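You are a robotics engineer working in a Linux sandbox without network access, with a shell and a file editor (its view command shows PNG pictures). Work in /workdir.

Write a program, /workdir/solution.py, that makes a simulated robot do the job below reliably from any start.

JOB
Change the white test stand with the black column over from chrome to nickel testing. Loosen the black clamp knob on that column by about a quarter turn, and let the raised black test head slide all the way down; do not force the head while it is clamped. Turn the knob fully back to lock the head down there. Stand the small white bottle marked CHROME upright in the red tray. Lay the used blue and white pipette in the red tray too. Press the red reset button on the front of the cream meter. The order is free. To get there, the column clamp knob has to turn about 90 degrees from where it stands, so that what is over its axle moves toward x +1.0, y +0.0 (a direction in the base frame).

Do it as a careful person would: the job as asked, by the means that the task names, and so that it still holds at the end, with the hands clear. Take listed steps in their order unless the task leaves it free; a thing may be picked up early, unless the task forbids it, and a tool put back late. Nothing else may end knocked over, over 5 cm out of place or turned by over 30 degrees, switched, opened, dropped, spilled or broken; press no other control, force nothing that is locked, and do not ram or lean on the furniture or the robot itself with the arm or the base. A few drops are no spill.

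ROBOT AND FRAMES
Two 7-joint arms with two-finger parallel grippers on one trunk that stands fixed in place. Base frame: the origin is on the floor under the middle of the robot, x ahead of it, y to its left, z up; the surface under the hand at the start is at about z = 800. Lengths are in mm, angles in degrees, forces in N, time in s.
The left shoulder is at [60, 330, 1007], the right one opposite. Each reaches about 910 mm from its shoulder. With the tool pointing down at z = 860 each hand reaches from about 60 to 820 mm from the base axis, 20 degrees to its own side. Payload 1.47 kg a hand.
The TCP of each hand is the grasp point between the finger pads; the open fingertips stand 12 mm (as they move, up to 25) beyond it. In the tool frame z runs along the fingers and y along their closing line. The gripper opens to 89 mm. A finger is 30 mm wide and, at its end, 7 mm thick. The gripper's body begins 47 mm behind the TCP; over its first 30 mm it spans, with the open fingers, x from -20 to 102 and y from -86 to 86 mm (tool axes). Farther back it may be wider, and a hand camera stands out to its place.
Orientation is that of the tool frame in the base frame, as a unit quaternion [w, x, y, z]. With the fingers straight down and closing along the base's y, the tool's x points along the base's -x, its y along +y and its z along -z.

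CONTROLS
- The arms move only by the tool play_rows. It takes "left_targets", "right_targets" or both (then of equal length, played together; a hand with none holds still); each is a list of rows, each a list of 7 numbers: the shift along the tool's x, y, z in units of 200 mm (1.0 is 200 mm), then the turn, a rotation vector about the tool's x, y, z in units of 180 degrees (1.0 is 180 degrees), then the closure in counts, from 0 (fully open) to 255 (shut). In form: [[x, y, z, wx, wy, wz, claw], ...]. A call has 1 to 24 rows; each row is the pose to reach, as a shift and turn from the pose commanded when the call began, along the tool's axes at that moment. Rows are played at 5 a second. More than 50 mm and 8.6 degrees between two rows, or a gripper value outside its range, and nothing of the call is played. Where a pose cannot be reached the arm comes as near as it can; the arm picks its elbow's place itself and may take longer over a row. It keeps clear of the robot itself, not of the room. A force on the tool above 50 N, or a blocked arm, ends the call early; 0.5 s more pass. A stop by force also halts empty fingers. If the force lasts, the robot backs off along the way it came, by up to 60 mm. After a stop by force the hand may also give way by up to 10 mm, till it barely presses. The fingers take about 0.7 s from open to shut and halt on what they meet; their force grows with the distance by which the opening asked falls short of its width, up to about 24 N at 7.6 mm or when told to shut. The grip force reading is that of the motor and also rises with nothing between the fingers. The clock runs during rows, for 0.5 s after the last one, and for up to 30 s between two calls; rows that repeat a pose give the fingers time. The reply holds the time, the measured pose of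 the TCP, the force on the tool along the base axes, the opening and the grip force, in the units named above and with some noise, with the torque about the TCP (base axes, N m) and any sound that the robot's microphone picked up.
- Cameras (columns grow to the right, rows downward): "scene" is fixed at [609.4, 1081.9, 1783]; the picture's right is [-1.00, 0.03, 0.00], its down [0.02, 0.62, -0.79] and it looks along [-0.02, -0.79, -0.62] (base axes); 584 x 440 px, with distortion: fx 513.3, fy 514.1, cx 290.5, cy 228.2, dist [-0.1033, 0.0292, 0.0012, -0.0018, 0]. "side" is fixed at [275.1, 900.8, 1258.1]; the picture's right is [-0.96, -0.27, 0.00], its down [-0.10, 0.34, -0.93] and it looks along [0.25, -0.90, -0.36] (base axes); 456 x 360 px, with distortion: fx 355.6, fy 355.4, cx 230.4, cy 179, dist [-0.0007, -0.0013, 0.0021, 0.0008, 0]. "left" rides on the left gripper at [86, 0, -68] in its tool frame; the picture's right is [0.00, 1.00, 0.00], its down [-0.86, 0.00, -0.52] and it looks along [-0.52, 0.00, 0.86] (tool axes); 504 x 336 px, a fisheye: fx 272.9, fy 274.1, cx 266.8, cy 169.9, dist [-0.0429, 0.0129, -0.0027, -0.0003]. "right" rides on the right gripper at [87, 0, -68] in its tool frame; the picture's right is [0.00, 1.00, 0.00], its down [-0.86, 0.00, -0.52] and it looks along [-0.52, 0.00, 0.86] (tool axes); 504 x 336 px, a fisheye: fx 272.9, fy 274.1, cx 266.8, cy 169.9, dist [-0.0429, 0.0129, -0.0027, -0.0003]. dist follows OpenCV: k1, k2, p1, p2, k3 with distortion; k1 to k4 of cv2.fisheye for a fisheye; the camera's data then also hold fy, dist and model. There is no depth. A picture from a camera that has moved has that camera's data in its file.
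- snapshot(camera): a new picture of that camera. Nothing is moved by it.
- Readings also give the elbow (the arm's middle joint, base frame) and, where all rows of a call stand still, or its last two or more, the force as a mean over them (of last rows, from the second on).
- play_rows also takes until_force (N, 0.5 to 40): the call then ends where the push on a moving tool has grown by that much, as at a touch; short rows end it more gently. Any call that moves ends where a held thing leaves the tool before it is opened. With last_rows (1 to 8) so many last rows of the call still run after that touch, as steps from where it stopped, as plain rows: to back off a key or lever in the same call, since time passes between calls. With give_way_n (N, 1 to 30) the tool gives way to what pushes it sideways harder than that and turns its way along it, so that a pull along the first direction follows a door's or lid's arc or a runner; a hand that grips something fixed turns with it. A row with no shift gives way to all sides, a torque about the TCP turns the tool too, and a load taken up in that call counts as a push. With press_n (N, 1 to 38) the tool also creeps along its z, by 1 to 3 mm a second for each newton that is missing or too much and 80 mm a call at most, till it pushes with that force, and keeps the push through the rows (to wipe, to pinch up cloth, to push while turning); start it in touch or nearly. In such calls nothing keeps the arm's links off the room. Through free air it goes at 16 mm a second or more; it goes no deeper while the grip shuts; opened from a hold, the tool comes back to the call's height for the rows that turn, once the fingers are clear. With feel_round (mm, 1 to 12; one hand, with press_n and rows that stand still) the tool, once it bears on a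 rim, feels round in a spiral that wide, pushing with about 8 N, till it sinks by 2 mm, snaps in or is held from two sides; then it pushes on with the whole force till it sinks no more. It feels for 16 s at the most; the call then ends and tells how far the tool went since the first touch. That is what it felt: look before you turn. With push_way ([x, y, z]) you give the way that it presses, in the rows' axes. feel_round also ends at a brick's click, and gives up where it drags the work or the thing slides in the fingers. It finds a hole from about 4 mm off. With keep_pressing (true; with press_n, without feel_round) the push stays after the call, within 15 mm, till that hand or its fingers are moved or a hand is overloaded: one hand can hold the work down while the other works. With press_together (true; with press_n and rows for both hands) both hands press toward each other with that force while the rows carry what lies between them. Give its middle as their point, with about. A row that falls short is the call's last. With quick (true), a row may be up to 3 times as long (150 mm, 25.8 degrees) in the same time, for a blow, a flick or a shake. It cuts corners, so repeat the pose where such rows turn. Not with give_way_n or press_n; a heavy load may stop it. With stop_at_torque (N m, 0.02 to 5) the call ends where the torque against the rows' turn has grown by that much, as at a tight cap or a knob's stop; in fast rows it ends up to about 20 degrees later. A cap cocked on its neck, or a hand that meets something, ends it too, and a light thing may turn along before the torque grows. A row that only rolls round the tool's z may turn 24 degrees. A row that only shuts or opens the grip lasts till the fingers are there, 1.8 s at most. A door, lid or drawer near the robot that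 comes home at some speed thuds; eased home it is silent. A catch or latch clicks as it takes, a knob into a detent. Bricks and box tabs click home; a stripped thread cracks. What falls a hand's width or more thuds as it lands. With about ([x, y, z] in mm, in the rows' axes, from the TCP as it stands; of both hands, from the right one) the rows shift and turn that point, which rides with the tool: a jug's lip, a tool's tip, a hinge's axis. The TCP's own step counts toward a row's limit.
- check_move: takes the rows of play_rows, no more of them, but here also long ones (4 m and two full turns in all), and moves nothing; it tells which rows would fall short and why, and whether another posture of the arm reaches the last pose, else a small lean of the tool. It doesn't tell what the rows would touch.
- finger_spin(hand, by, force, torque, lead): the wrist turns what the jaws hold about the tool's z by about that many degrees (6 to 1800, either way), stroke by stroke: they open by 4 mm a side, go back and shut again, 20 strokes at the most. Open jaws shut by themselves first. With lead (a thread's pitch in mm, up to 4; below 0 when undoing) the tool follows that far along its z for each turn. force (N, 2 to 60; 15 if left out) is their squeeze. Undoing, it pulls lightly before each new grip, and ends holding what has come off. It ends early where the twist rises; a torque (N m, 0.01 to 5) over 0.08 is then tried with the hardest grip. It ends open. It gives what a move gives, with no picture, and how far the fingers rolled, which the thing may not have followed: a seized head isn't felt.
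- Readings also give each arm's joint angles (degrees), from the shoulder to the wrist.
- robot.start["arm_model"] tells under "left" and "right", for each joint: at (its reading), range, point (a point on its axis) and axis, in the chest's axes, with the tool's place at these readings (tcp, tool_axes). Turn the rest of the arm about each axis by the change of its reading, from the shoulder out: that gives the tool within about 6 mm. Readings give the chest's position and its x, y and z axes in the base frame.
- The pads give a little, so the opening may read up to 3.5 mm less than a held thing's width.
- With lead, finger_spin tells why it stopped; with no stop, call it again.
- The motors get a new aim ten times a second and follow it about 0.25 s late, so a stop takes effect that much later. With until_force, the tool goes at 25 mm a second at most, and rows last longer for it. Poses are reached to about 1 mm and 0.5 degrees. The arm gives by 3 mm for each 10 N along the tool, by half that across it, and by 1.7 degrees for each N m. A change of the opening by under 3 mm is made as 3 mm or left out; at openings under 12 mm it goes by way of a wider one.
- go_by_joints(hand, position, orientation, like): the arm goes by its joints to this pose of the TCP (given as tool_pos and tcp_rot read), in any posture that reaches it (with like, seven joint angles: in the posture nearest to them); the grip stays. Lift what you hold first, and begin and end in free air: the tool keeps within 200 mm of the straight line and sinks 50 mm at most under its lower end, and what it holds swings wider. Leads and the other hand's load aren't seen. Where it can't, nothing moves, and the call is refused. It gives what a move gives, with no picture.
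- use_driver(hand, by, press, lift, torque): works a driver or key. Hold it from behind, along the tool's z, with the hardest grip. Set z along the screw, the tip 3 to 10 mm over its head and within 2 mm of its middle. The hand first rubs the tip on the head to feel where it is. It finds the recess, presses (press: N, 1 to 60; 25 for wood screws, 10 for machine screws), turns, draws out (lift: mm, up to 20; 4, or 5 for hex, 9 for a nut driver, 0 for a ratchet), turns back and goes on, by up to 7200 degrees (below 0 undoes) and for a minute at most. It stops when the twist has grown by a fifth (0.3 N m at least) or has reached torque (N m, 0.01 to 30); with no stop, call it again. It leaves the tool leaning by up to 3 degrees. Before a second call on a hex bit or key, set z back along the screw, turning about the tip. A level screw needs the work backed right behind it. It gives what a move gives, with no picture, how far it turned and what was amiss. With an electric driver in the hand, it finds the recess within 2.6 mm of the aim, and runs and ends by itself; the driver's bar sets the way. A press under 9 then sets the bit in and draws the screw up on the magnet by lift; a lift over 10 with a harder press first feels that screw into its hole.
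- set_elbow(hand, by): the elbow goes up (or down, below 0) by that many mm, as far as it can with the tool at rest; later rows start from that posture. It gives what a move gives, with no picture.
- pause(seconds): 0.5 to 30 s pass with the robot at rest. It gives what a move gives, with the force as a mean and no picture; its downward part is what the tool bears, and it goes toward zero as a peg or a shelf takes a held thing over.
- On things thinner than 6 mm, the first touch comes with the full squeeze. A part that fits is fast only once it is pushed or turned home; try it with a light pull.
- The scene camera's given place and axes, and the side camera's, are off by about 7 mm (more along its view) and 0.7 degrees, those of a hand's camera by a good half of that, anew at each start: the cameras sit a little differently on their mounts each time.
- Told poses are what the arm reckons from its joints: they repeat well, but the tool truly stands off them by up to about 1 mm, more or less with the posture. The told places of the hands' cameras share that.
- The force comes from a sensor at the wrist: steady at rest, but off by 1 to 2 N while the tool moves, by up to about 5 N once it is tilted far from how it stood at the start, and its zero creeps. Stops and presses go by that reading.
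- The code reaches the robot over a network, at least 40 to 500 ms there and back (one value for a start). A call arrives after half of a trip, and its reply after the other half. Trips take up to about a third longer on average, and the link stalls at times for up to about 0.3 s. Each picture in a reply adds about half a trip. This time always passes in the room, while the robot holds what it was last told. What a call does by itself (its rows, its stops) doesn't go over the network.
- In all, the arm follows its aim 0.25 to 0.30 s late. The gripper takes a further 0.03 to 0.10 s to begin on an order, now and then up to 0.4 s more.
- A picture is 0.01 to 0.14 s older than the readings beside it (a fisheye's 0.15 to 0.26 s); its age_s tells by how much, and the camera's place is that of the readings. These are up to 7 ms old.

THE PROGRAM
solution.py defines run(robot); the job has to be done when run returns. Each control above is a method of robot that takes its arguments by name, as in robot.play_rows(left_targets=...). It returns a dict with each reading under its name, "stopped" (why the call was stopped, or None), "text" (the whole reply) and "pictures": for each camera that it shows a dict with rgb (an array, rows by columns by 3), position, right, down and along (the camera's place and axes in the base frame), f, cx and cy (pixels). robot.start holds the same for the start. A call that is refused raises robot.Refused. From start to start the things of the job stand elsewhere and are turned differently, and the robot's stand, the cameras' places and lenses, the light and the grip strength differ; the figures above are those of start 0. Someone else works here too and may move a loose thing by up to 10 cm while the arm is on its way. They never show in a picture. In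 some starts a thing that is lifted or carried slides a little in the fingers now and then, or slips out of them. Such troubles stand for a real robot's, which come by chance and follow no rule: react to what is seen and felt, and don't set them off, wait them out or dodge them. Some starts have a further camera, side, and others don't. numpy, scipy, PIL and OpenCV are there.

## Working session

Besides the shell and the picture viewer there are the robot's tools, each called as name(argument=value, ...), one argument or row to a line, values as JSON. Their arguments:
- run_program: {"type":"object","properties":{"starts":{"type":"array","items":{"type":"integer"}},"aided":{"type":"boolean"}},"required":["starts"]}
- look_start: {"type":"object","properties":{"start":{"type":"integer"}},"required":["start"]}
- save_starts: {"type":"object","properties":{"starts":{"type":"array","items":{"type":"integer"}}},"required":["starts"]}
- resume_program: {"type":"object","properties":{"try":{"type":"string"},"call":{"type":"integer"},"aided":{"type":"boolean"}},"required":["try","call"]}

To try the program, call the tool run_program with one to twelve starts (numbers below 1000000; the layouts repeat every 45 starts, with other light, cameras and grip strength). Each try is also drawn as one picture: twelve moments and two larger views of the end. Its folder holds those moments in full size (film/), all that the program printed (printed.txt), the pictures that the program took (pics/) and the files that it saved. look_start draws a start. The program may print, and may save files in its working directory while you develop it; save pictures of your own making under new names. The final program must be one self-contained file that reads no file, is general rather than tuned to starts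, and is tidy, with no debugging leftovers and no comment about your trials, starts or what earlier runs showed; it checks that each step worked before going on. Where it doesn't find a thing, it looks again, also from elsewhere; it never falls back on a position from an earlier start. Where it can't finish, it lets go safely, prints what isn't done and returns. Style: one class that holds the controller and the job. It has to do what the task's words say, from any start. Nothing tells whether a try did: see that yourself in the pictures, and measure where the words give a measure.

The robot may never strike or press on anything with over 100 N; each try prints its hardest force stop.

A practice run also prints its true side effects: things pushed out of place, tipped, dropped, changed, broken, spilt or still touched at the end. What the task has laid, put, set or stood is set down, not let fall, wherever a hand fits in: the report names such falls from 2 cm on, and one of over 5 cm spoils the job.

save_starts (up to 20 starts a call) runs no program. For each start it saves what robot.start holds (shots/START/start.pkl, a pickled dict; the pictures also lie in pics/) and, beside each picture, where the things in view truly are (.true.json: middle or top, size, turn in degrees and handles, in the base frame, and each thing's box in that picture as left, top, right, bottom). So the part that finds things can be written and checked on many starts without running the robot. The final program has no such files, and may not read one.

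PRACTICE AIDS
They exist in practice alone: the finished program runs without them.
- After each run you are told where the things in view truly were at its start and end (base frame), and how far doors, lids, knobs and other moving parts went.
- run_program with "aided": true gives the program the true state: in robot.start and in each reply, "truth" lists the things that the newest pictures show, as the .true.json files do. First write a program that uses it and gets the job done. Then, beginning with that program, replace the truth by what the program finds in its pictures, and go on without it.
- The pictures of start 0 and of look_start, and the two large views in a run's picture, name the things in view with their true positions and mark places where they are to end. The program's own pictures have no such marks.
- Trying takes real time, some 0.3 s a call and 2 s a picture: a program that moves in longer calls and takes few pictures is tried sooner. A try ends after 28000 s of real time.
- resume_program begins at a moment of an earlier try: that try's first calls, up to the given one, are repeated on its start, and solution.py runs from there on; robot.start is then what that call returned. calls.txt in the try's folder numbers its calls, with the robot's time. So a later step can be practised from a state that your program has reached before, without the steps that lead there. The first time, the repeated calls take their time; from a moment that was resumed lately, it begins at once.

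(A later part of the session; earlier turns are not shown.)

```bash
cd /workdir && cat src/a_geom.py src/b_calib.py
```

```text
"""Changes the test stand over from chrome to nickel testing.

Everything is found with the two hand cameras, by fitting the known shapes of
the things to the pictures.  Lengths are in mm and angles in degrees; a pose is
a pair (position, rotation matrix) in the base frame.
"""
from collections import Counter
from types import SimpleNamespace

import cv2
import numpy as np
from scipy.ndimage import map_coordinates
from scipy.optimize import least_squares
from scipy.spatial.transform import Rotation

HANDS = ("left", "right")
SIDE = {"left": 1.0, "right": -1.0}
X, Y, Z = np.eye(3)
DOWN = np.diag([-1.0, 1.0, -1.0])
BENCH = 800.0
OPEN = 89.0
CAMERA_PLACE = np.array([86.0, 0.0, -68.9])
CAMERA_AXES = np.array([[0.0, -0.856, -0.517], [1.0, 0.0, 0.0], [0.0, -0.517, 0.856]])
USUAL_POSTURE = [23, -27, 0, 112, 0, 95, -67]
LEVEL_POSTURE = [20, 20, 0, 100, -60, 25, -25]
KNOB_IN_HAND = np.array([-7.0, 0.0, 11.0])
KNOB_WIDTHS = (18, 27)
LIFT = 86.0
UNDERFOOT = ("bench", "small things")


# ---------------------------------------------------------------- geometry

def length(v):
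    return np.linalg.norm(v, axis=-1)


def unit(v):
    v = np.asarray(v, float)
    return v / length(v)[..., None]


def turn(axis, degrees):
    """Rotation matrix about a unit axis."""
    return cv2.Rodrigues(np.radians(degrees) * np.asarray(axis, float))[0]


def turn_of(rotation):
    """Rotation vector of a matrix, in degrees."""
    return np.degrees(Rotation.from_matrix(rotation).as_rotvec())


def heading(degrees):
    """Level unit vectors at these azimuths."""
    a = np.radians(degrees)
    return np.stack([np.cos(a), np.sin(a), 0 * a], -1)


def azimuth(v):
    return np.degrees(np.arctan2(v[..., 1], v[..., 0]))


def at_height(point, z):
    return np.array([point[0], point[1], z], float)


def facing(yaw, pitch=0.0):
    """Tool axes: fingers down, then swung forward by pitch, then turned by yaw.

    The camera is behind the fingers, seen along the yaw direction; a pitch
    above zero brings it under them and a pitch below zero over them."""
    return turn(Z, yaw) @ turn(Y, -pitch) @ DOWN


def hub(hand):
    """The pose in free air from which a hand sets out."""
    return np.array([360, 200 * SIDE[hand], 1150]), facing(90 * SIDE[hand])


def shifted(pose, by):
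    return pose[0] + by, pose[1]


def between(start, end, step, swing, long_way=False):
    """Evenly spaced poses after start, up to end."""
    spin = turn_of(start[1].T @ end[1])
    if long_way:
        spin = spin - 360 * unit(spin)
    count = int(max(1, np.ceil(length(end[0] - start[0]) / step), np.ceil(length(spin) / swing)))
    return [(start[0] + (end[0] - start[0]) * f, start[1] @ turn(spin, f))
            for f in np.arange(1, count + 1) / count]


def grid(*axes):
    return np.stack(np.meshgrid(*axes, indexing="ij"), -1).reshape(-1, len(axes))


def block(low, high, origin=(0, 0, 0), yaw=0.0, rounding=0.0):
    """An upright obstacle: middle, half sizes, yaw and a radius added in plan."""
    low, high = np.array(low, float), np.array(high, float)
    return np.r_[origin + turn(Z, yaw) @ (low + high) / 2, (high - low) / 2, yaw, rounding]


def ball_blocks(balls, margin=0.0):
    return [block((0, 0, -r), (0, 0, r), middle, rounding=r + margin) for *middle, r in balls]


def gaps(balls, blocks):
    """Distances between balls (x, y, z, radius) and obstacles."""
    d = balls[:, None, :3] - blocks[:, :3]
    c, s = heading(blocks[:, 6]).T[:2]
    out = np.abs([c * d[..., 0] + s * d[..., 1], c * d[..., 1] - s * d[..., 0], d[..., 2]])
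    out -= blocks[:, 3:6].T[:, None]
    level = np.hypot(*np.maximum(out[:2], 0)) + np.minimum(out[:2].max(0), 0) - blocks[:, 7]
    outside = np.hypot(np.maximum(level, 0), np.maximum(out[2], 0))
    return outside + np.minimum(np.maximum(level, out[2]), 0) - balls[:, 3:]


# ---------------------------------------------------------------- arm model

def arm_model(start, hand):
    model = start["arm_model"][hand]
    origin, axes = np.array(start["chest position"]), np.array(start["chest axes"])
    return SimpleNamespace(
        at=np.array(model["at"]), limits=np.array(model["range"]).T + [[8], [-8]],
        points=origin + np.array(model["point"]) @ axes, axes=unit(np.array(model["axis"]) @ axes),
        tcp=origin + np.array(model["tcp"]) @ axes, tool=(np.array(model["tool_axes"]) @ axes).T)


def forward(arm, joints):
    """Tool pose, and a point on each joint's axis with that axis."""
    rotation, shift = np.eye(3), np.zeros(3)
    points, axes = np.empty((7, 3)), np.empty((7, 3))
    for i, change in enumerate(joints - arm.at):
        points[i], axes[i] = rotation @ arm.points[i] + shift, rotation @ arm.axes[i]
        step = turn(axes[i], change)
        rotation, shift = step @ rotation, step @ (shift - points[i]) + points[i]
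    return (rotation @ arm.tcp + shift, rotation @ arm.tool), points, axes


def inverse(arm, pose, joints, rounds=8):
    """Joint angles near the given ones that reach the pose, or None."""
    for _ in range(rounds):
        (place, rotation), points, axes = forward(arm, joints)
        miss = np.r_[pose[0] - place, 200 * cv2.Rodrigues(pose[1] @ rotation.T)[0].ravel()]
        if length(miss) < 1:
            return joints if 27 < joints[3] and abs(joints[5]) > 10 else None
        jacobian = np.r_[np.cross(axes, place - points).T, 200 * axes.T]
        step = np.degrees(jacobian.T @ np.linalg.solve(jacobian @ jacobian.T + 100 * np.eye(6), miss))
        joints = np.clip(joints + step * min(1, 12 / np.abs(step).max()), *arm.limits)
    return None


def hand_balls(pose, opening, load=()):
    """Balls (x, y, z, radius) that cover the hand and its load."""
    half = opening / 2
    reach = np.sqrt(55 ** 2 - (half - 9) ** 2) - 42
    finger = [(x, half + 4, z + reach, 8) for x in (-8, 8) for z in (3, -12, -28)]
    finger += [(0, half + 16, reach - 44, 13), (0, 41 + 0.7 * half, 1.9 * reach - 70, 12),
               (0, 27, -72, 28), (0, 22, -110, 38), (-42, 8, -102, 27)]
    balls = np.array([(x, side * y, z, radius) for x, y, z, radius in finger for side in (-1, 1)]
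                     + [(0, 0, -150, 40), (0, 0, -195, 42), (0, 0, -247, 45), (88, 0, -70, 24), (60, 0, -100, 14)]
                     + list(load), float)
    return np.c_[pose[0] + balls[:, :3] @ pose[1].T, balls[:, 3]]


def arm_balls(arm, joints, opening, load=()):
    """Balls that cover the hand, its load and the forearm."""
    pose, points, axes = forward(arm, joints)
    wrist, elbow = points[5], points[3]
    back = axes[4] * np.sign(axes[4] @ (elbow - wrist))
    forearm = [(*(wrist + along * back + aside * axes[5]), radius) for along, aside, radius in (
        (0, 0, 46), (0, 58, 44), (60, 60, 42), (120, 45, 42), (180, 5, 46), (260, 0, 50), (340, 0, 55))]
    return np.vstack([hand_balls(pose, opening, load), forearm, [(*elbow, 75)]])


# ---------------------------------------------------------------- cameras

def project(view, points):
    """Pixels (column, row) of points in a fisheye view."""
    local = (points - view.place) @ view.axes
    aside = np.hypot(local[..., 0], local[..., 1]) + 1e-9
    angle = np.minimum(np.arctan2(aside, local[..., 2]), 1.5)
    radius = angle * np.polyval(view.bend, angle * angle)
    return view.centre + view.focal * local[..., :2] * (radius / aside)[..., None]


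def sight_lines(view, pixels):
    flat = (pixels - view.centre) / view.focal
    angle = radius = length(flat) + 1e-9
    for _ in range(8):
        angle = radius / np.polyval(view.bend, angle * angle)
    local = np.concatenate([flat * (np.sin(angle) / radius)[..., None], np.cos(angle)[..., None]], -1)
    return local @ view.axes.T


def sample(image, pixels):
    """Image values at pixels; not a number outside the picture."""
    return map_coordinates(image, [pixels[..., 1], pixels[..., 0]], order=1, cval=np.nan)


def edge_offsets(image, pixels, normals):
    """How far along each normal the image rises most steeply, within 4 pixels, and by how much it rises."""
    steps = np.arange(-4, 4.1, 0.25)
    profile = sample(image, pixels[:, None] + steps[:, None] * normals[:, None])
    rise = np.nan_to_num(np.diff(profile))
    peak = np.maximum(rise - 0.4 * rise.max(1, keepdims=True), 0) + 1e-9
    return peak @ (steps[1:] - 0.125) / peak.sum(1), np.sum(rise * (peak > 1e-9), 1)


def aiming(camera, direction, roll=0.0):
    """Tool pose that has the camera at this place, looking this way."""
    direction = unit(direction)
    slope = np.degrees(np.arccos(-direction[2]))
    rotation = turn(direction, roll) @ facing(azimuth(direction), slope - 31.1)
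    return camera - rotation @ CAMERA_PLACE, rotation


def looking_down(camera):
    """Tool pose that has the camera at this place, looking straight down."""
    rotation = facing(180, -31)
    return camera - rotation @ CAMERA_PLACE, rotation


def mounted(view, mount, tool=None):
    """The view with its camera set on the tool.

    A mount is the camera's shift and turn (three numbers each) from where it is meant to sit."""
    place, rotation = tool or view.tool
    return SimpleNamespace(**{
        **vars(view), "place": place + rotation @ (CAMERA_PLACE + mount[:3]),
        "axes": rotation @ CAMERA_AXES @ turn(mount[3:6], 1)})


def behind_hand(view):
    """Mask of the pixels that show the hand and its load, or lie outside the lens."""
    rows, columns = view.rgb.shape[:2]
    radius = length((grid(np.arange(rows), np.arange(columns))[:, ::-1] - view.centre) / view.focal)
    mask = (radius > 1.04).reshape(rows, columns).astype(np.uint8)
    mask[-12:] = 1
    half, tip = view.opening / 2, min(25, 14 + 0.3 * (OPEN - view.opening))
    for side in (-1, 1):
        for part in (box((-17, half - 2, -40), (17, half + 11, tip)),
                     box((-20, half - 14, -60), (20, half + 36, tip - 38))):
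            corners = project(view, view.tool[0] + (part * (1, side, 1)) @ view.tool[1].T)
            cv2.fillConvexPoly(mask, cv2.convexHull(corners.astype(np.int32)), 1)
    for *middle, radius in view.load:
        place = view.tool[0] + view.tool[1] @ middle
        size = view.focal[0] * (radius + 5) / length(place - view.place)
        cv2.circle(mask, project(view, place).astype(int).tolist(), int(size), 1, -1)
    return mask


def finger_check(views):
    """A first mount from the open fingers' outline, and a function that tells how far a mount misses it."""
    half = 44.45
    strokes = (((-9, half, 10.17), (8, half, 10.17), Z, 8),
               ((-14.13, half, -12), (-14.13, half, 4), -X, 8),
               ((15, half + 2.3, 10.45), (15, half + 4.3, 10.45), Z, 3),
               ((15, half + 7.79, -3), (15, half + 7.79, 7), Y, 6),
               ((15, half + 8.7, -23), (15, half + 8.7, -9), Y, 7))
    points, along, outward = np.array(
        [np.array([point, unit(np.subtract(end, start)), out]) * (1, side, 1) for side in (-1, 1)
         for start, end, out, count in strokes for point in np.linspace(start, end, count)]).swapaxes(0, 1)
    grey = np.mean([view.rgb.mean(2) for view in views], 0)

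    def seen(mount, spots):
        return project(mounted(views[0], mount, (np.zeros(3), np.eye(3))), spots)

    mount = np.zeros(7)
    normal = unit(seen(mount, points + along) - seen(mount, points))[:, ::-1] * (1, -1)
    normal *= np.sign(np.sum(normal * (seen(mount, points + outward) - seen(mount, points)), 1))[:, None]
    shifts = grid(*[np.arange(-14, 14.5)] * 3)
    pixels = seen(mount, points - shifts[:, None])
    smooth = np.log(cv2.GaussianBlur(grey, (0, 0), 1.2) + 10)
    contrast = np.minimum(sample(smooth, pixels + 2 * normal) - sample(smooth, pixels - 2 * normal), 0.6)
    mount[:3] = shifts[np.nansum(contrast, 1).argmax()]
    for _ in range(3):
        offsets, strength = edge_offsets(grey, seen(mount, points), normal)
        edges, clear = seen(mount, points) + normal * offsets[:, None], strength > 15

        def misses(trial):
            """The seventh number of a trial is how much the fingers' edges bloom, in pixels."""
            apart = np.sum((seen(trial, points) - edges) * normal, 1) + trial[6]
            return np.r_[apart[clear], trial * (0.03, 0.03, 0.03, 0.6, 0.6, 0.6, 0.3)]

        mount = least_squares(misses, mount, loss="soft_l1", f_scale=0.3).x
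    return mount, misses


def calibrate(views):
    """Both cameras' mounts, from their fingers and from the spots that the views share."""
    firsts, checks = zip(*[finger_check([view for view in views if view.hand == hand]) for hand in HANDS])

    def cameras(x):
        return [mounted(view, x.reshape(2, -1)[HANDS.index(view.hand)]) for view in views]

    x, spots, pairs = np.concatenate(firsts), [], []
    sift = cv2.SIFT_create(contrastThreshold=0.012)
    for view in cameras(x):
        grey, free = (cv2.resize(image, None, fx=2, fy=2) for image in (
            view.rgb.mean(2).astype(np.uint8), 1 - cv2.dilate(behind_hand(view), np.ones((9, 9)))))
        keys, looks = sift.detectAndCompute(grey, free)
        spots.append((cv2.KeyPoint_convert(keys) / 2 - 0.375, looks))
    for i, j in grid(range(len(views)), range(len(views))):
        if i < j and length(views[i].tool[0] - views[j].tool[0]) > 60:
            found = cv2.BFMatcher().knnMatch(spots[i][1], spots[j][1], k=2)
            pairs += [(i, j, *spots[i][0][a.queryIdx], *spots[j][0][a.trainIdx])
                      for a, b in found if a.distance < 0.75 * b.distance]
    pairs = np.array(pairs).reshape(-1, 6)
    owners, pixels = pairs[:, :2].astype(int), pairs[:, 2:].reshape(-1, 2, 2)

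    def passes(x):
        """How far the two sight lines to each spot pass each other, in pixels."""
        lines, places = np.empty((2, len(pairs), 2, 3))
        for i, view in enumerate(cameras(x)):
            lines[owners == i], places[owners == i] = sight_lines(view, pixels[owners == i]), view.place
        planes = np.cross(unit(places[:, 1:] - places[:, :1]), lines)
        return view.focal[0] * np.sum(planes[:, 0] * lines[:, 1], 1) / np.hypot(*length(planes).T)

    for limit in (8, 3, 1.5):
        good = np.abs(passes(x)) < limit
        x = least_squares(lambda x: np.r_[0.5 * passes(x)[good], checks[0](x[:7]), checks[1](x[7:])],
                          x, loss="soft_l1", f_scale=0.3).x
    return dict(zip(HANDS, x.reshape(2, -1)))
```

```bash
cd /workdir && cat src/c_vision.py src/c_xlabel.py
```

```text
# ---------------------------------------------------------------- shapes

def box(low, high):
    return grid(*zip(low, high)).astype(float)


def lathe(axis, *stations, origin=(0, 0, 0)):
    """Points on the rings of a round part; stations are (distance along the axis, radius)."""
    ring = np.roll(heading(np.arange(0, 360, 10.0)), np.argmax(axis) + 1, 1)
    return np.vstack([np.add(origin, distance * axis) + radius * ring for distance, radius in stations])


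def probes(*groups):
    """Weighted points (x, y, z, weight) from groups of (total weight, xs, ys, zs)."""
    return np.vstack([np.c_[grid(*axes), np.full(len(grid(*axes)), weight / len(grid(*axes)))]
                      for weight, *axes in groups])


def model(tone, *parts, **more):
    """What is known of a thing, round its site (x, y, z, yaw, pitch).

    parts: convex sets of points that stand out in its tone; probes: where that tone (or the hint's) is expected
    and where it is not; rests: the heights and pitches that it may rest at; reach: how far a fit searches;
    least: the poorest fit that counts; sure: a fit that needs no further search; bulk: the room it takes.
    For a thing to carry: balls that cover it, the widths it may be gripped at, the opening for coming at it,
    how it may slide in the fingers, and groups of holds (the tool's poses on it), the plainest group first."""
    return SimpleNamespace(**{
        "tone": tone, "hint": tone, "parts": parts, "hiders": (), "rests": [(0, 0)], "slack": 0.0, "balls": (), **more})


def variant(thing, **changes):
    return SimpleNamespace(**{**vars(thing), **changes})


BOTTLE = model(
    "white", lathe(Z, (0, 20), (3, 22), (56, 22), (62, 21), (70, 17), (79, 10)), lathe(Z, (79, 12), (97, 12)),
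    probes=probes((0.5, [-8, 8], [-8, 8], [20, 50]), (-0.25, [-36, 36], [-12, 12], [20, 50]),
                  (-0.25, [-12, 12], [-36, 36], [20, 50]),
                  (0.5, [0], [0], [90]), (-0.5, [-20, 20], [-20, 20], [90])),
    yaws=[0], guesses=8, reach=(10, 10, 0, 0, 0), least=0.33, sure=0.33,
    balls=np.array([(0, 0, 24, 22), (0, 0, 56, 22), (0, 0, 85, 12)]
                   + [(*point, 8) for point in lathe(Z, (8, 14))[::4]]),
    widths=(20, 48), opening=70, slide=(3, 3, 44, 0, 0), free_yaws=range(0, 360, 20), twist_step=20,
    holds=[[(55 * Z, facing(yaw, -tilt)) for yaw in range(0, 360, 20)] for tilt in (0, 15, 30, 40)])
FALLEN_BOTTLE = variant(
    BOTTLE, probes=probes((1, [10, 30, 50], [-12, 12], [2]), (-0.8, [10, 30, 50], [-36, 36], [2]),
                          (0.5, [88], [0], [2]), (-0.5, [88], [-24, 24], [2]), (-0.4, [-16, 112], [0], [2])),
    rests=[(22, 90)], yaws=np.arange(0, 360, 10), guesses=6, reach=(10, 10, 0, 10, 0), least=0.4, sure=0.4,
    holds=[[(np.array([-7, 0, 48]), facing(0, tilt) @ turn(Z, roll))]
           for tilt, roll in ((55, 180), (35, 0), (65, 180), (45, 0))])
PIPETTE = model(
    "blue", lathe(X, (-43, 7), (-39, 10), (40, 10), origin=(0, 0, 11)),
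    hiders=(box((41, -17, 1), (55, 17, 22)), lathe(X, (-70, 6), (-44, 7), origin=(0, 0, 11))),
    probes=probes((1, [-36, -24, 24, 36], [-4, 4], [12]), (-0.5, [-30, 0, 30], [-24, 24], [12]),
                  (-0.5, [-72, 72], [0], [12])),
    yaws=np.arange(0, 180, 10), guesses=3, reach=(10, 10, 0, 10, 0), least=0.45, sure=0.62, slack=1.5,
    balls=np.array([(x, 0, 11, 4 if x < -75 else 17 if x == 48 else 11) for x in range(-147, 90, 15)]),
    widths=(16, 25), opening=30, slide=None, free_yaws=(0,), twist_step=130,
    holds=[[(along * X + 11 * Z + turn(X, lean) @ (0, 0, 16.5 + 0.2 * abs(lean)), turn(X, lean) @ facing(yaw))
            for along in alongs for lean in leans for yaw in (0, 180)]
           for alongs, leans in [([0], [0])] + [([0, -22, 16], sorted({lean, -lean})) for lean in (0, 10, 18, 26)]])
PROPPED_PIPETTE = variant(PIPETTE, rests=[(z, 0) for z in (12, 28, 44, 60)], reach=(10, 10, 12, 10, 24))
COLLAR_END = np.vstack([grid(range(36, 63, 3), [-14, 14], [18]), grid(range(-72, -59, 4), [-1, 1], [14])])
TRAY = model(
    "red", np.vstack([box((-135, -100, 60), (135, 100, 60)), box((-130, -95, 1), (130, 95, 1))]),
    probes=probes((1, [-120, -60, 0, 60, 120], [-84, 0, 84], [30]), (-0.5, [-152, 152], [-80, 0, 80], [30]),
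                  (-0.5, [-110, 0, 110], [-116, 116], [30])),
    yaws=np.arange(0, 180, 6), guesses=3, reach=(24, 24, 0, 8, 0), least=0.55, sure=0.8, slack=3.0,
    inside=(128, 93), floor=4,
    bulk=[((-135, y - 3, 0), (135, y + 3, 60)) for y in (-97, 97)]
    + [((x - 3, -100, 0), (x + 3, 100, 60)) for x in (-132, 132)])
METER = model(
    "teal", np.array([(0.13 * (z - 59), y, z) for y in (-42, 218) for z in (43.5, 93)]),
    probes=probes((1, [0], np.arange(-40, 220, 16), [50, 68, 86]), (-0.4, [0], [-58, 234], [50, 68, 86]),
                  (-0.6, [-40, 40], [0, 90, 180], [68])),
    yaws=np.arange(-20, 21, 4), guesses=3, reach=(14, 14, 0, 5, 0), least=0.28, sure=0.4,
    bulk=[((-10, -55, 0), (255, 232, 76)), ((-2, -55, 0), (255, 232, 104))])
BUTTON = model("red", lathe(X, (0, 3.7), (4, 3.7)), reach=(0, 8, 8, 0, 0), least=0.25, on_meter=(-7, 0, 60.2))
# The stand's site is on the bench under its knob.  Its bulk is its plate, the spanner
# on it, its head, and the beakers and the tall press that stand beside it.
STAND = model(
    "white", box((-235, -140, 26), (20, 94, 36)), hint="dark",
    probes=probes((1, [0], [-31], [87, 147, 207, 267]), (-0.5, [0], [-55, -7], [87, 147, 267]),
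                  (1, [-140, -110], [-104, -76], [207]), (-1, [-125], [-140, -28], [207]), (-0.5, [0], [20], [207])),
    yaws=[-12, 0, 12], guesses=2, reach=(48, 48, 0, 14, 0), least=0.3, sure=0.42, knob_heights=(207, 115),
    bulk=[((-239, -146, 0), (24, 94, 38)), ((-191, -176, 0), (-136, 84, 65)),
          ((-186, -116, 45), (24, 9, 295)),
          ((-346, -303, 0), (-281, -181, 63)), ((-496, -696, 0), (49, -468, 760))])
HEAD = model(
    "dark", lathe(Y, (-4.5, 10), (2.5, 10)), box((-19.5, -50, -22), (18.5, -14, 18.5)),
    lathe(Z, (-75, 6.5), (85, 6.5), origin=(0, -31, 0)), box((-120, -56, -8), (0, -53, 9)),
    lathe(Y, (-115, 31), (-66, 31), origin=(-125.5, 0, 21)), reach=(12, 12, 12, 4, 0), least=0.55, weight=4.0)
# Each thing as it should stand, then as it may have fallen.
THINGS = {"stand": [STAND], "meter": [METER], "tray": [TRAY], "pipette": [PIPETTE, PROPPED_PIPETTE],
          "other bottle": [BOTTLE], "bottle": [BOTTLE, FALLEN_BOTTLE]}
LOOSE_THINGS = ["tray", "pipette", "other bottle", "bottle"]


# ---------------------------------------------------------------- finding things

def colour_logs(rgb):
    """Log of red over green, of blue over green and of green."""
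    red, green, blue = cv2.split(np.log(cv2.GaussianBlur(rgb, (0, 0), 0.7) + 6))
    return red - green, blue - green, green


def bench_colour(views):
    """The bench top's colour as one camera sees it."""
    spots = grid(np.arange(350, 520, 8), np.arange(-500, 500, 8), [BENCH])
    logs = np.hstack([[sample(log, project(view, spots)) for log in colour_logs(view.rgb)] for view in views])
    return np.median(logs[:, np.abs(logs[0]) < 0.4], 1)


def tones(view, bench):
    """Pictures of how white, red, blue, teal and dark each pixel is; blank behind the hand."""
    warm, cool, light = (log - usual for log, usual in zip(colour_logs(view.rgb), bench))
    pale = (warm < 0.25) & (np.abs(cool) < 0.15) & (light > -1.2)
    maps = {"white": np.where(pale, np.clip(warm / 0.08, -0.3, 1.5), 0),
            "red": np.clip((warm + np.minimum(cool + 0.25, 0) - 0.15) / 0.65, 0, 1),
            "blue": np.clip((cool - 0.05) / 0.25, 0, 1) * (warm < 0.05),
            "teal": np.clip((-warm - 0.1) / 0.3, 0, 1),
            "dark": -light}
    hidden = behind_hand(view)
    return {name: np.where(hidden, np.nan, tone).astype(np.float32) for name, tone in maps.items()}


def site_at(place, yaw=0.0, pitch=0.0):
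    return np.r_[place, yaw, pitch].astype(float)


def attitude(site):
    return turn(Z, site[3]) @ turn(Y, site[4])


def on_site(points, site):
    return site[:3] + points @ attitude(site).T


def likely_sites(views, thing):
    """The sites over the bench where the thing's probes meet its tone best."""
    cell = 4.0
    xs, ys = np.arange(60, 1060, cell), np.arange(-760, 800, cell)
    ways, layers = [(z, yaw, pitch) for z, pitch in thing.rests for yaw in thing.yaws], {}
    for height in {z + probe[2] for z, _ in thing.rests for probe in thing.probes}:
        spots = grid(xs, ys, [BENCH + height])
        seen = np.array([sample(view.tones[thing.hint], project(view, spots)) for view in views])
        votes = np.maximum(np.isfinite(seen).sum(0), min(len(views), 2))
        layers[height] = (np.nansum(seen, 0) / votes).reshape(len(xs), len(ys)).astype(np.float32)
    scores = np.zeros((len(ways), len(xs), len(ys)), np.float32)
    for score, (z, yaw, _) in zip(scores, ways):
        for x, y, height, weight in thing.probes:
            score += weight * np.roll(layers[z + height], np.rint(turn(Z, yaw)[:2, :2] @ (x, y) / -cell).astype(int), (0, 1))
    scores[:, (xs < 230) | (xs > 930)] = scores[:, :, (ys < -640) | (ys > 660)] = -9
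    sites = []
    for _ in range(thing.guesses):
        k, i, j = np.unravel_index(scores.argmax(), scores.shape)
        sites.append(site_at((xs[i], ys[j], BENCH + ways[k][0]), *ways[k][1:]))
        parallel = [abs(np.sin(np.radians(yaw - ways[k][1]))) < 0.3 for _, yaw, _ in ways]
        scores[np.logical_and.outer(parallel, np.hypot(xs[:, None] - xs[i], ys - ys[j]) < 36)] = -9
    return sites


def outline(view, parts, hiders=()):
    """Points on the outline of the parts as the view sees it, and its outward normals in the picture."""
    along = unit(np.vstack(parts).mean(0) - view.place)
    right = unit(np.cross(view.axes[:, 1], along))
    basis = np.column_stack([right, np.cross(along, right)])

    def flat(points):
        depth = np.maximum((points - view.place) @ along, 1)
        return (1000 * (points - view.place) @ basis / depth[:, None]).astype(np.float32)

    def rim(part):
        return part[cv2.convexHull(flat(part), returnPoints=False)[:, 0]]

    def outside(loop, points):
        return np.array([cv2.pointPolygonTest(flat(loop), spot.tolist(), True) < -2 for spot in flat(points)], bool)

    loops = [rim(part) for part in parts]
    spacing = sum(length(np.diff(loop, axis=0)).sum() for loop in loops) / 120
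    points, ahead = [], []
    for loop in loops:
        closed = np.vstack([loop, loop[:1]])
        run = np.r_[0, np.cumsum(length(np.diff(closed, axis=0)))]
        marks = np.arange(spacing / 2, run[-1], spacing)
        here, next_to = (np.column_stack([np.interp(marks + d, run, c) for c in closed.T]) for d in (0, 0.2))
        free = np.ones(len(here), bool)
        for other in loops:
            free &= other is loop or outside(other, here)
        for hider in hiders:
            free &= outside(rim(hider), here) | (length(here - view.place) < length(hider.mean(0) - view.place))
        points.append(here[free])
        ahead.append(next_to[free])
    points, ahead = np.vstack(points), np.vstack(ahead)
    return points, unit(project(view, ahead) - project(view, points) + 1e-9)[:, ::-1] * (1, -1)


def fit(views, thing, site, reach=None):
    """The site at which the thing's outline lies on the edges of its tone, and how well, from 0 to 1.

    The reach tells how far to search in each of the site's numbers; where it is 0 that number is kept."""
    site, reach = np.array(site, float), np.array(thing.reach if reach is None else reach, float)
    free = np.eye(5)[reach > 0]

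    def outlines():
        for view in views:
            points, normals = outline(view, *([on_site(part, site) for part in parts]
                                              for parts in (thing.parts, thing.hiders)))
            shown = np.isfinite(sample(view.tones[thing.tone], project(view, points)))
            scale = view.focal[0] / length(points[shown] - view.place)
            yield view, view.tones[thing.tone], points[shown] - site[:3], normals[shown], scale

    def pixels_of(view, points, changes):
        turns = Rotation.from_rotvec(changes[:, 3:] @ [Z, heading(site[3] + 90)], degrees=True).as_matrix()
        return project(view, points @ turns.swapaxes(1, 2) + (site + changes)[:, None, :3])

    def agreement(changes, slack):
        total, weight = np.zeros(len(changes)), 10.0
        for view, tone, points, normals, scale in outlines():
            pixels, gap = pixels_of(view, points, changes), normals * np.maximum(1.5, slack * scale)[:, None]
            contrast = np.clip(sample(tone, pixels - gap) - sample(tone, pixels + gap), -0.5, 1)
            total, weight = total + np.nan_to_num(contrast) @ scale, weight + scale.sum()
        return total / weight

    span = reach
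    while span.max() > 5:
        changes = grid(*[np.linspace(-r, r, 7 if len(free) < 5 else 5) if r else [0] for r in span])
        site = site + changes[agreement(changes, span[:3].max() / 2.5).argmax()]
        span = span / 2
    for _ in range(4):
        slopes, misses, weights = [], [], []
        for view, tone, points, normals, scale in outlines():
            pixels, *nudged = pixels_of(view, points, np.vstack([np.zeros(5), free]))
            offsets, strength = edge_offsets(-tone, pixels, normals)
            slopes.append(np.sum((nudged - pixels) * normals, -1).T)
            misses.append(offsets)
            weights.append(np.clip(strength, 0, 1))
        slopes, misses, weights = np.vstack(slopes), np.concatenate(misses), np.concatenate(weights)
        step = np.zeros(len(free))
        for _ in range(6):
            trust = slopes.T * weights / (1 + (slopes @ step - misses) ** 2)
            step = np.linalg.solve(trust @ slopes + 0.05 * np.eye(len(free)), trust @ misses)
        site = site + np.clip(step, -4, 4) @ free
    return site, agreement(np.zeros((1, 5)), thing.slack)[0]


def collar_ahead(views, site):
    """The pipette's site, turned so that its collar and plunger lie toward the yaw."""
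    spots = on_site(np.vstack([COLLAR_END, COLLAR_END * (-1, 1, 1)]), site)
    shades = np.array([sample(view.tones["white"] - view.tones["dark"], project(view, spots)) for view in views])
    lighter_ahead = np.nansum(shades[:, :len(COLLAR_END)] - shades[:, len(COLLAR_END):]) > 0
    return site if lighter_ahead else site_at(site[:3], site[3] + 180, -site[4])


def balls_at(thing, site):
    return np.c_[on_site(thing.balls[:, :3], site), thing.balls[:, 3]]


def tool_at(site, hold):
    return on_site(hold[0], site), attitude(site) @ hold[1]


def held_site(pose, hold):
    """The site of a thing that the tool holds at this pose."""
    axes = pose[1] @ hold[1].T
    return site_at(pose[0] - axes @ hold[0], azimuth(axes[:, 1]) - 90, np.degrees(np.arctan2(-axes[2, 0], axes[2, 2])))


def hold_on(site, pose):
    return (pose[0] - site[:3]) @ attitude(site), attitude(site).T @ pose[1]


def alike(site, other):
    return length((site - other)[:3]) < 8 and np.abs(((site - other)[3:] + 180) % 360 - 180).max() < 6


# ---------------------------------------------------------------- reading a bottle's label

DOTS = 4.0
ROUND = np.arange(-276, 276) / DOTS
UP = np.arange(52 * DOTS, 16 * DOTS, -1) / DOTS
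LETTER_WIDTHS = dict(zip("ABCEFGHIKLMNORSTUY12o. ", (
    72, 67, 72, 67, 61, 78, 78, 39, 78, 67, 94, 72, 78, 72, 56, 67, 72, 72, 50, 50, 50, 25, 25)))
COMMON_LINES = (("ELECTROLYTE SOLUTION", 59, 44.7, 3.1), ("IONBURY REAGENTS", 57, 30.2, 3.7),
                ("IRRITANT", 28.6, 23.5, 3.9))
METAL_LINES = {"chrome": ("No. 1 FOR CHROME", 42.6, 38.7, 3.0), "nickel": ("No. 2 FOR NICKEL", 42.6, 38.7, 3.2)}


def ink(image):
    """Keeps the detail that has the size of the letters' strokes."""
    image = image.astype(np.float32)
    return cv2.GaussianBlur(image, (0, 0), 0.3 * DOTS) - cv2.GaussianBlur(image, (0, 0), 1.5 * DOTS)


def lettering(*lines):
    """The unrolled label with these lines (text, width, height on the bottle, height of the letters)."""
    sheet = np.zeros((len(UP), len(ROUND)), np.float32)
    for text, width, z, size in lines:
        marks = np.cumsum([0] + [LETTER_WIDTHS[letter] for letter in text])
        marks = np.rint((width * (marks / marks[-1] - 0.5) - ROUND[0]) * DOTS).astype(int)
        top, rows = round((UP[0] - z - size / 2) * DOTS), round(size * DOTS)
        for letter, left, right in zip(text, marks, marks[1:]):
            if letter.isupper():
                glyph = cv2.putText(np.zeros((90, 90), np.uint8), letter, (10, 70), cv2.FONT_HERSHEY_TRIPLEX, 2, 255, 4)
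                x, y, w, h = cv2.boundingRect(glyph)
                sheet[top:top + rows, left:right - 1] = cv2.resize(
                    glyph[y:y + h, x:x + w], (right - 1 - left, rows), interpolation=cv2.INTER_AREA)
    return sheet


def read_label(view, site):
    """Which metal the bottle's label names, if that can be read, and the azimuth of that word, if the label shows."""
    toward = azimuth(view.place - site[:3])
    around = ROUND[np.abs(ROUND) < 19]
    skin = site[:3] + 22 * heading(toward + np.degrees(around / 22)) + UP[:, None, None] * Z
    seen = ink(-np.nan_to_num(sample(np.log(view.rgb.mean(2) + 6), project(view, skin))))
    seen = np.clip(seen, *np.percentile(seen, (2, 98))).astype(np.float32)
    common = np.pad(ink(lettering(*COMMON_LINES)), ((12, 12), (0, 0)))
    match = cv2.matchTemplate(common, seen, cv2.TM_CCORR)
    match /= length(seen.ravel()) * np.sqrt(cv2.matchTemplate(common ** 2, np.ones_like(seen), cv2.TM_CCORR) + 2e6)
    row, column = np.unravel_index(match.argmax(), match.shape)
    middle = ROUND[column + len(around) // 2]
    rows = np.flatnonzero(np.abs(UP - 38.7) < 2.8)
    columns = np.flatnonzero((ROUND > -1) & (ROUND < 22) & (np.abs(ROUND - middle) < 17))
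    scores = {}
    if len(columns) > 14 * DOTS:
        for metal, line in METAL_LINES.items():
            word = ink(lettering(line))[np.ix_(rows, columns)]
            near = seen[max(0, rows[0] + 12 - row - 3):rows[-1] + 12 - row + 4,
                        columns[0] - column - 4:columns[-1] - column + 5]
            scores[metal] = cv2.matchTemplate(near, word, cv2.TM_CCOEFF_NORMED).max()
    word_at = toward + np.degrees((10.5 - middle) / 22)
    if match.max() < 0.33:
        return None, None
    if scores and max(scores.values()) > max(0.55, min(scores.values()) + 0.15):
        return max(scores, key=scores.get), word_at
    return None, word_at
```

```bash
cd /workdir && cat src/d_motion.py
```

```text
# ---------------------------------------------------------------- the robot

class Changeover:
    """The controller and the job."""

    def __init__(self, robot):
        self.robot = robot
        self.state = robot.start
        self.arms = {hand: arm_model(robot.start, hand) for hand in HANDS}
        self.closure = {hand: 0 for hand in HANDS}
        self.load = {hand: () for hand in HANDS}
        self.mounts, self.bench, self.sites, self.things = {}, {}, {}, {}
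        self.tries = Counter()
        self.label_read = False
        self.knob, self.knob_turn = None, 0.0
        self.obstacles = {
            "bench": [block((200, -1500, 700), (1200, 1500, BENCH))],
            "small things": [block((200, -1500, 700), (1200, 1500, BENCH + 66))],
            "unseen things": [block((230, -1500, BENCH), (1200, 1500, 1000)),
                              block((250, -1500, BENCH), (1200, -520, 1800))],
            "robot": [block((-120, -450, 0), (160, 450, 745)), block((-40, -20, 745), (0, 20, 1800), rounding=35)]
            + [block((0, 0, -270), (0, 0, 70), arm.points[1], rounding=75) for arm in self.arms.values()]}

    # ------------------------------------------------------------ readings

    def pose(self, hand):
        w, *xyz = self.state[hand + "_tcp_rot"]
        return np.array(self.state[hand + "_tool_pos"]), Rotation.from_quat([*xyz, w]).as_matrix()

    def joints(self, hand):
        return np.array(self.state[hand + "_joint angles"])

    def force(self, hand):
        return np.array(self.state[hand + "_force"])

    def opening(self, hand):
        return self.state[hand + "_gripper_width"]

    def holds(self, hand, widths):
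        return self.closure[hand] == 255 and widths[0] < self.opening(hand) < widths[1]

    def look(self, hand, load=()):
        picture = self.robot.snapshot(camera=hand)["pictures"][hand]
        view = SimpleNamespace(
            hand=hand, tool=self.pose(hand), opening=self.opening(hand), load=load,
            rgb=picture["rgb"].astype(np.float32), bend=np.r_[picture["dist"][::-1], 1],
            focal=np.array([picture["f"], picture["fy"]]), centre=np.array([picture["cx"], picture["cy"]]))
        return self.prepared(view) if self.mounts else view

    def prepared(self, view):
        view = mounted(view, self.mounts[view.hand])
        view.tones = tones(view, self.bench[view.hand])
        return view

    # ------------------------------------------------------------ moving

    def play(self, hand, poses, rest=2, **options):
        """Plays the poses in one call, then rests; tells whether it ran to its end."""
        place, rotation = self.pose(hand)
        rows = [np.r_[rotation.T @ (p - place) / 200, turn_of(rotation.T @ r) / 180].tolist()
                + [self.closure[hand]] for p, r in poses]
        self.state = self.robot.play_rows(**{hand + "_targets": rows + rows[-1:] * rest}, **options)
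        return not self.state["stopped"]

    def follow(self, hand, poses, **options):
        for first in range(0, len(poses), 22):
            last = first + 22 >= len(poses)
            if not self.play(hand, poses[first:first + 22], rest=2 * last, **options):
                raise RuntimeError(f"the {hand} hand was {self.state['stopped']}")
            place, rotation = self.pose(hand)
            goal = poses[:first + 22][-1]
            if length(place - goal[0]) > 8 or length(turn_of(rotation.T @ goal[1])) > 3:
                raise RuntimeError(f"the {hand} hand fell short of its pose")

    def move(self, hand, pose, step=30, swing=7.5, **options):
        self.follow(hand, between(self.pose(hand), pose, step, swing), **options)

    def shift(self, hand, by, step=30):
        self.move(hand, shifted(self.pose(hand), by), step)

    def feel(self, hand, by, step, force):
        """Shifts the hand in rows of this length till it meets that force; tells whether it did."""
        pose = self.pose(hand)
        return not self.play(hand, between(pose, shifted(pose, by), step, 1), rest=1, until_force=force)

    def grip(self, hand, opening):
        closure = int(np.clip(round(255 * (1 - opening / OPEN)), 0, 255))
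        if closure != self.closure[hand]:
            self.closure[hand], self.load[hand] = closure, ()
            self.play(hand, [self.pose(hand)])

    def go_by_joints(self, hand, pose, like):
        self.state = self.robot.go_by_joints(
            hand=hand, position=pose[0].tolist(), like=list(like),
            orientation=np.roll(Rotation.from_matrix(pose[1]).as_quat(), 1).tolist())
        if length(self.pose(hand)[0] - pose[0]) > 10:
            raise RuntimeError(f"the {hand} arm did not change its posture")

    def in_reach(self, hand, pose):
        return length(pose[0] - 247 * pose[1][:, 2] - self.arms[hand].points[1]) < 705

    def blocks(self, ignore=()):
        return [shape for name, shapes in self.obstacles.items() if name not in ignore for shape in shapes]

    def plan(self, hand, targets, after=None, opening=OPEN, ignore=(), enough=0.0):
        """Works out straight moves through the targets, from the present pose or a plan's end.

        Gives the poses, the last joint angles and the least room to any obstacle,
        or None where a pose is out of reach or the room is less than enough."""
        arm, other = self.arms[hand], HANDS[hand == "left"]
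        blocks = np.array(self.blocks(ignore) + ball_blocks(arm_balls(self.arms[other], self.joints(other), OPEN), 15))

        def room_at(joints):
            return gaps(arm_balls(arm, joints, opening, self.load[hand]), blocks)

        def leg(pose, joints, target, long_way):
            poses, room = between(pose, target, 30, 7.5, long_way), np.inf
            for pose in poses:
                joints = inverse(arm, pose, joints)
                rooms = None if joints is None else room_at(joints)
                if rooms is None or (rooms < needed).any():
                    return None
                room = min(room, rooms.min())
            return SimpleNamespace(poses=poses, joints=joints, room=room)

        whole = SimpleNamespace(poses=[], joints=after.joints if after else self.joints(hand), room=np.inf)
        pose = after.poses[-1] if after else self.pose(hand)
        needed = np.minimum(enough, room_at(whole.joints) - 1)
        for target in targets:
            part = leg(pose, whole.joints, target, False)
            spin = turn_of(target[1] @ pose[1].T)
            if not part and abs(spin[2]) > max(30, 0.8 * length(spin)):
                part = leg(pose, whole.joints, target, True)
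            if not part:
                return None
            whole = SimpleNamespace(poses=whole.poses + part.poses, joints=part.joints,
                                    room=min(whole.room, part.room))
            pose = target
        return whole

    def route(self, hand, target, heights=(1000, 1080, 940), enough=10.0, **options):
        """A plan for a free way to the target, over or round whatever stands between."""
        start, tilts = self.pose(hand), not len(self.load[hand])
        for detour in range(2 + tilts) if self.in_reach(hand, target) else ():
            for z in heights:
                over = [(at_height(place, max(z, place[2])), rotation) for place, rotation in (start, target)]
                near = [(np.r_[min(place[0], 400), place[1:]], rotation) for place, rotation in over]
                via = ([], near, [near[0], hub(hand), near[1]])[detour]
                way = self.plan(hand, [over[0], *via, over[1], target], enough=enough, **options)
                if way:
                    return way
        return None

    def travel(self, hand, *targets, **options):
        """Takes the hand to the first of the targets that it has a free way to."""
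        for target in targets:
            way = self.route(hand, target, **options)
            if way:
                return self.follow(hand, way.poses)
        raise RuntimeError(f"the {hand} hand has no free way to {targets[0][0].round()}")

    def swung_to(self, hand, target):
        """The hand's pose at this place with the wrist wound as it is now."""
        (place, rotation), shoulder = self.pose(hand), self.arms[hand].points[1]
        return target, turn(Z, azimuth(target - shoulder) - azimuth(place - shoulder)) @ rotation

    def gather(self, hand):
        """Takes the hand to its hub and the arm into its usual posture."""
        if np.abs(self.joints(hand) - USUAL_POSTURE).max() > 5:
            self.travel(hand, hub(hand), self.swung_to(hand, hub(hand)[0]), opening=self.opening(hand))
        if np.abs(self.joints(hand) - USUAL_POSTURE).max() > 5:
            self.go_by_joints(hand, hub(hand), USUAL_POSTURE)

    def park(self, hand):
        rest = np.array([170, 400 * SIDE[hand], 1150]), hub(hand)[1]
        if length(self.pose(hand)[0] - rest[0]) > 10:
            self.gather(hand)
            self.travel(hand, rest)

    def set_out(self, hand):
        """Has the other hand out of the way and this one at its hub."""
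        self.park(HANDS[hand == "left"])
        self.gather(hand)
```

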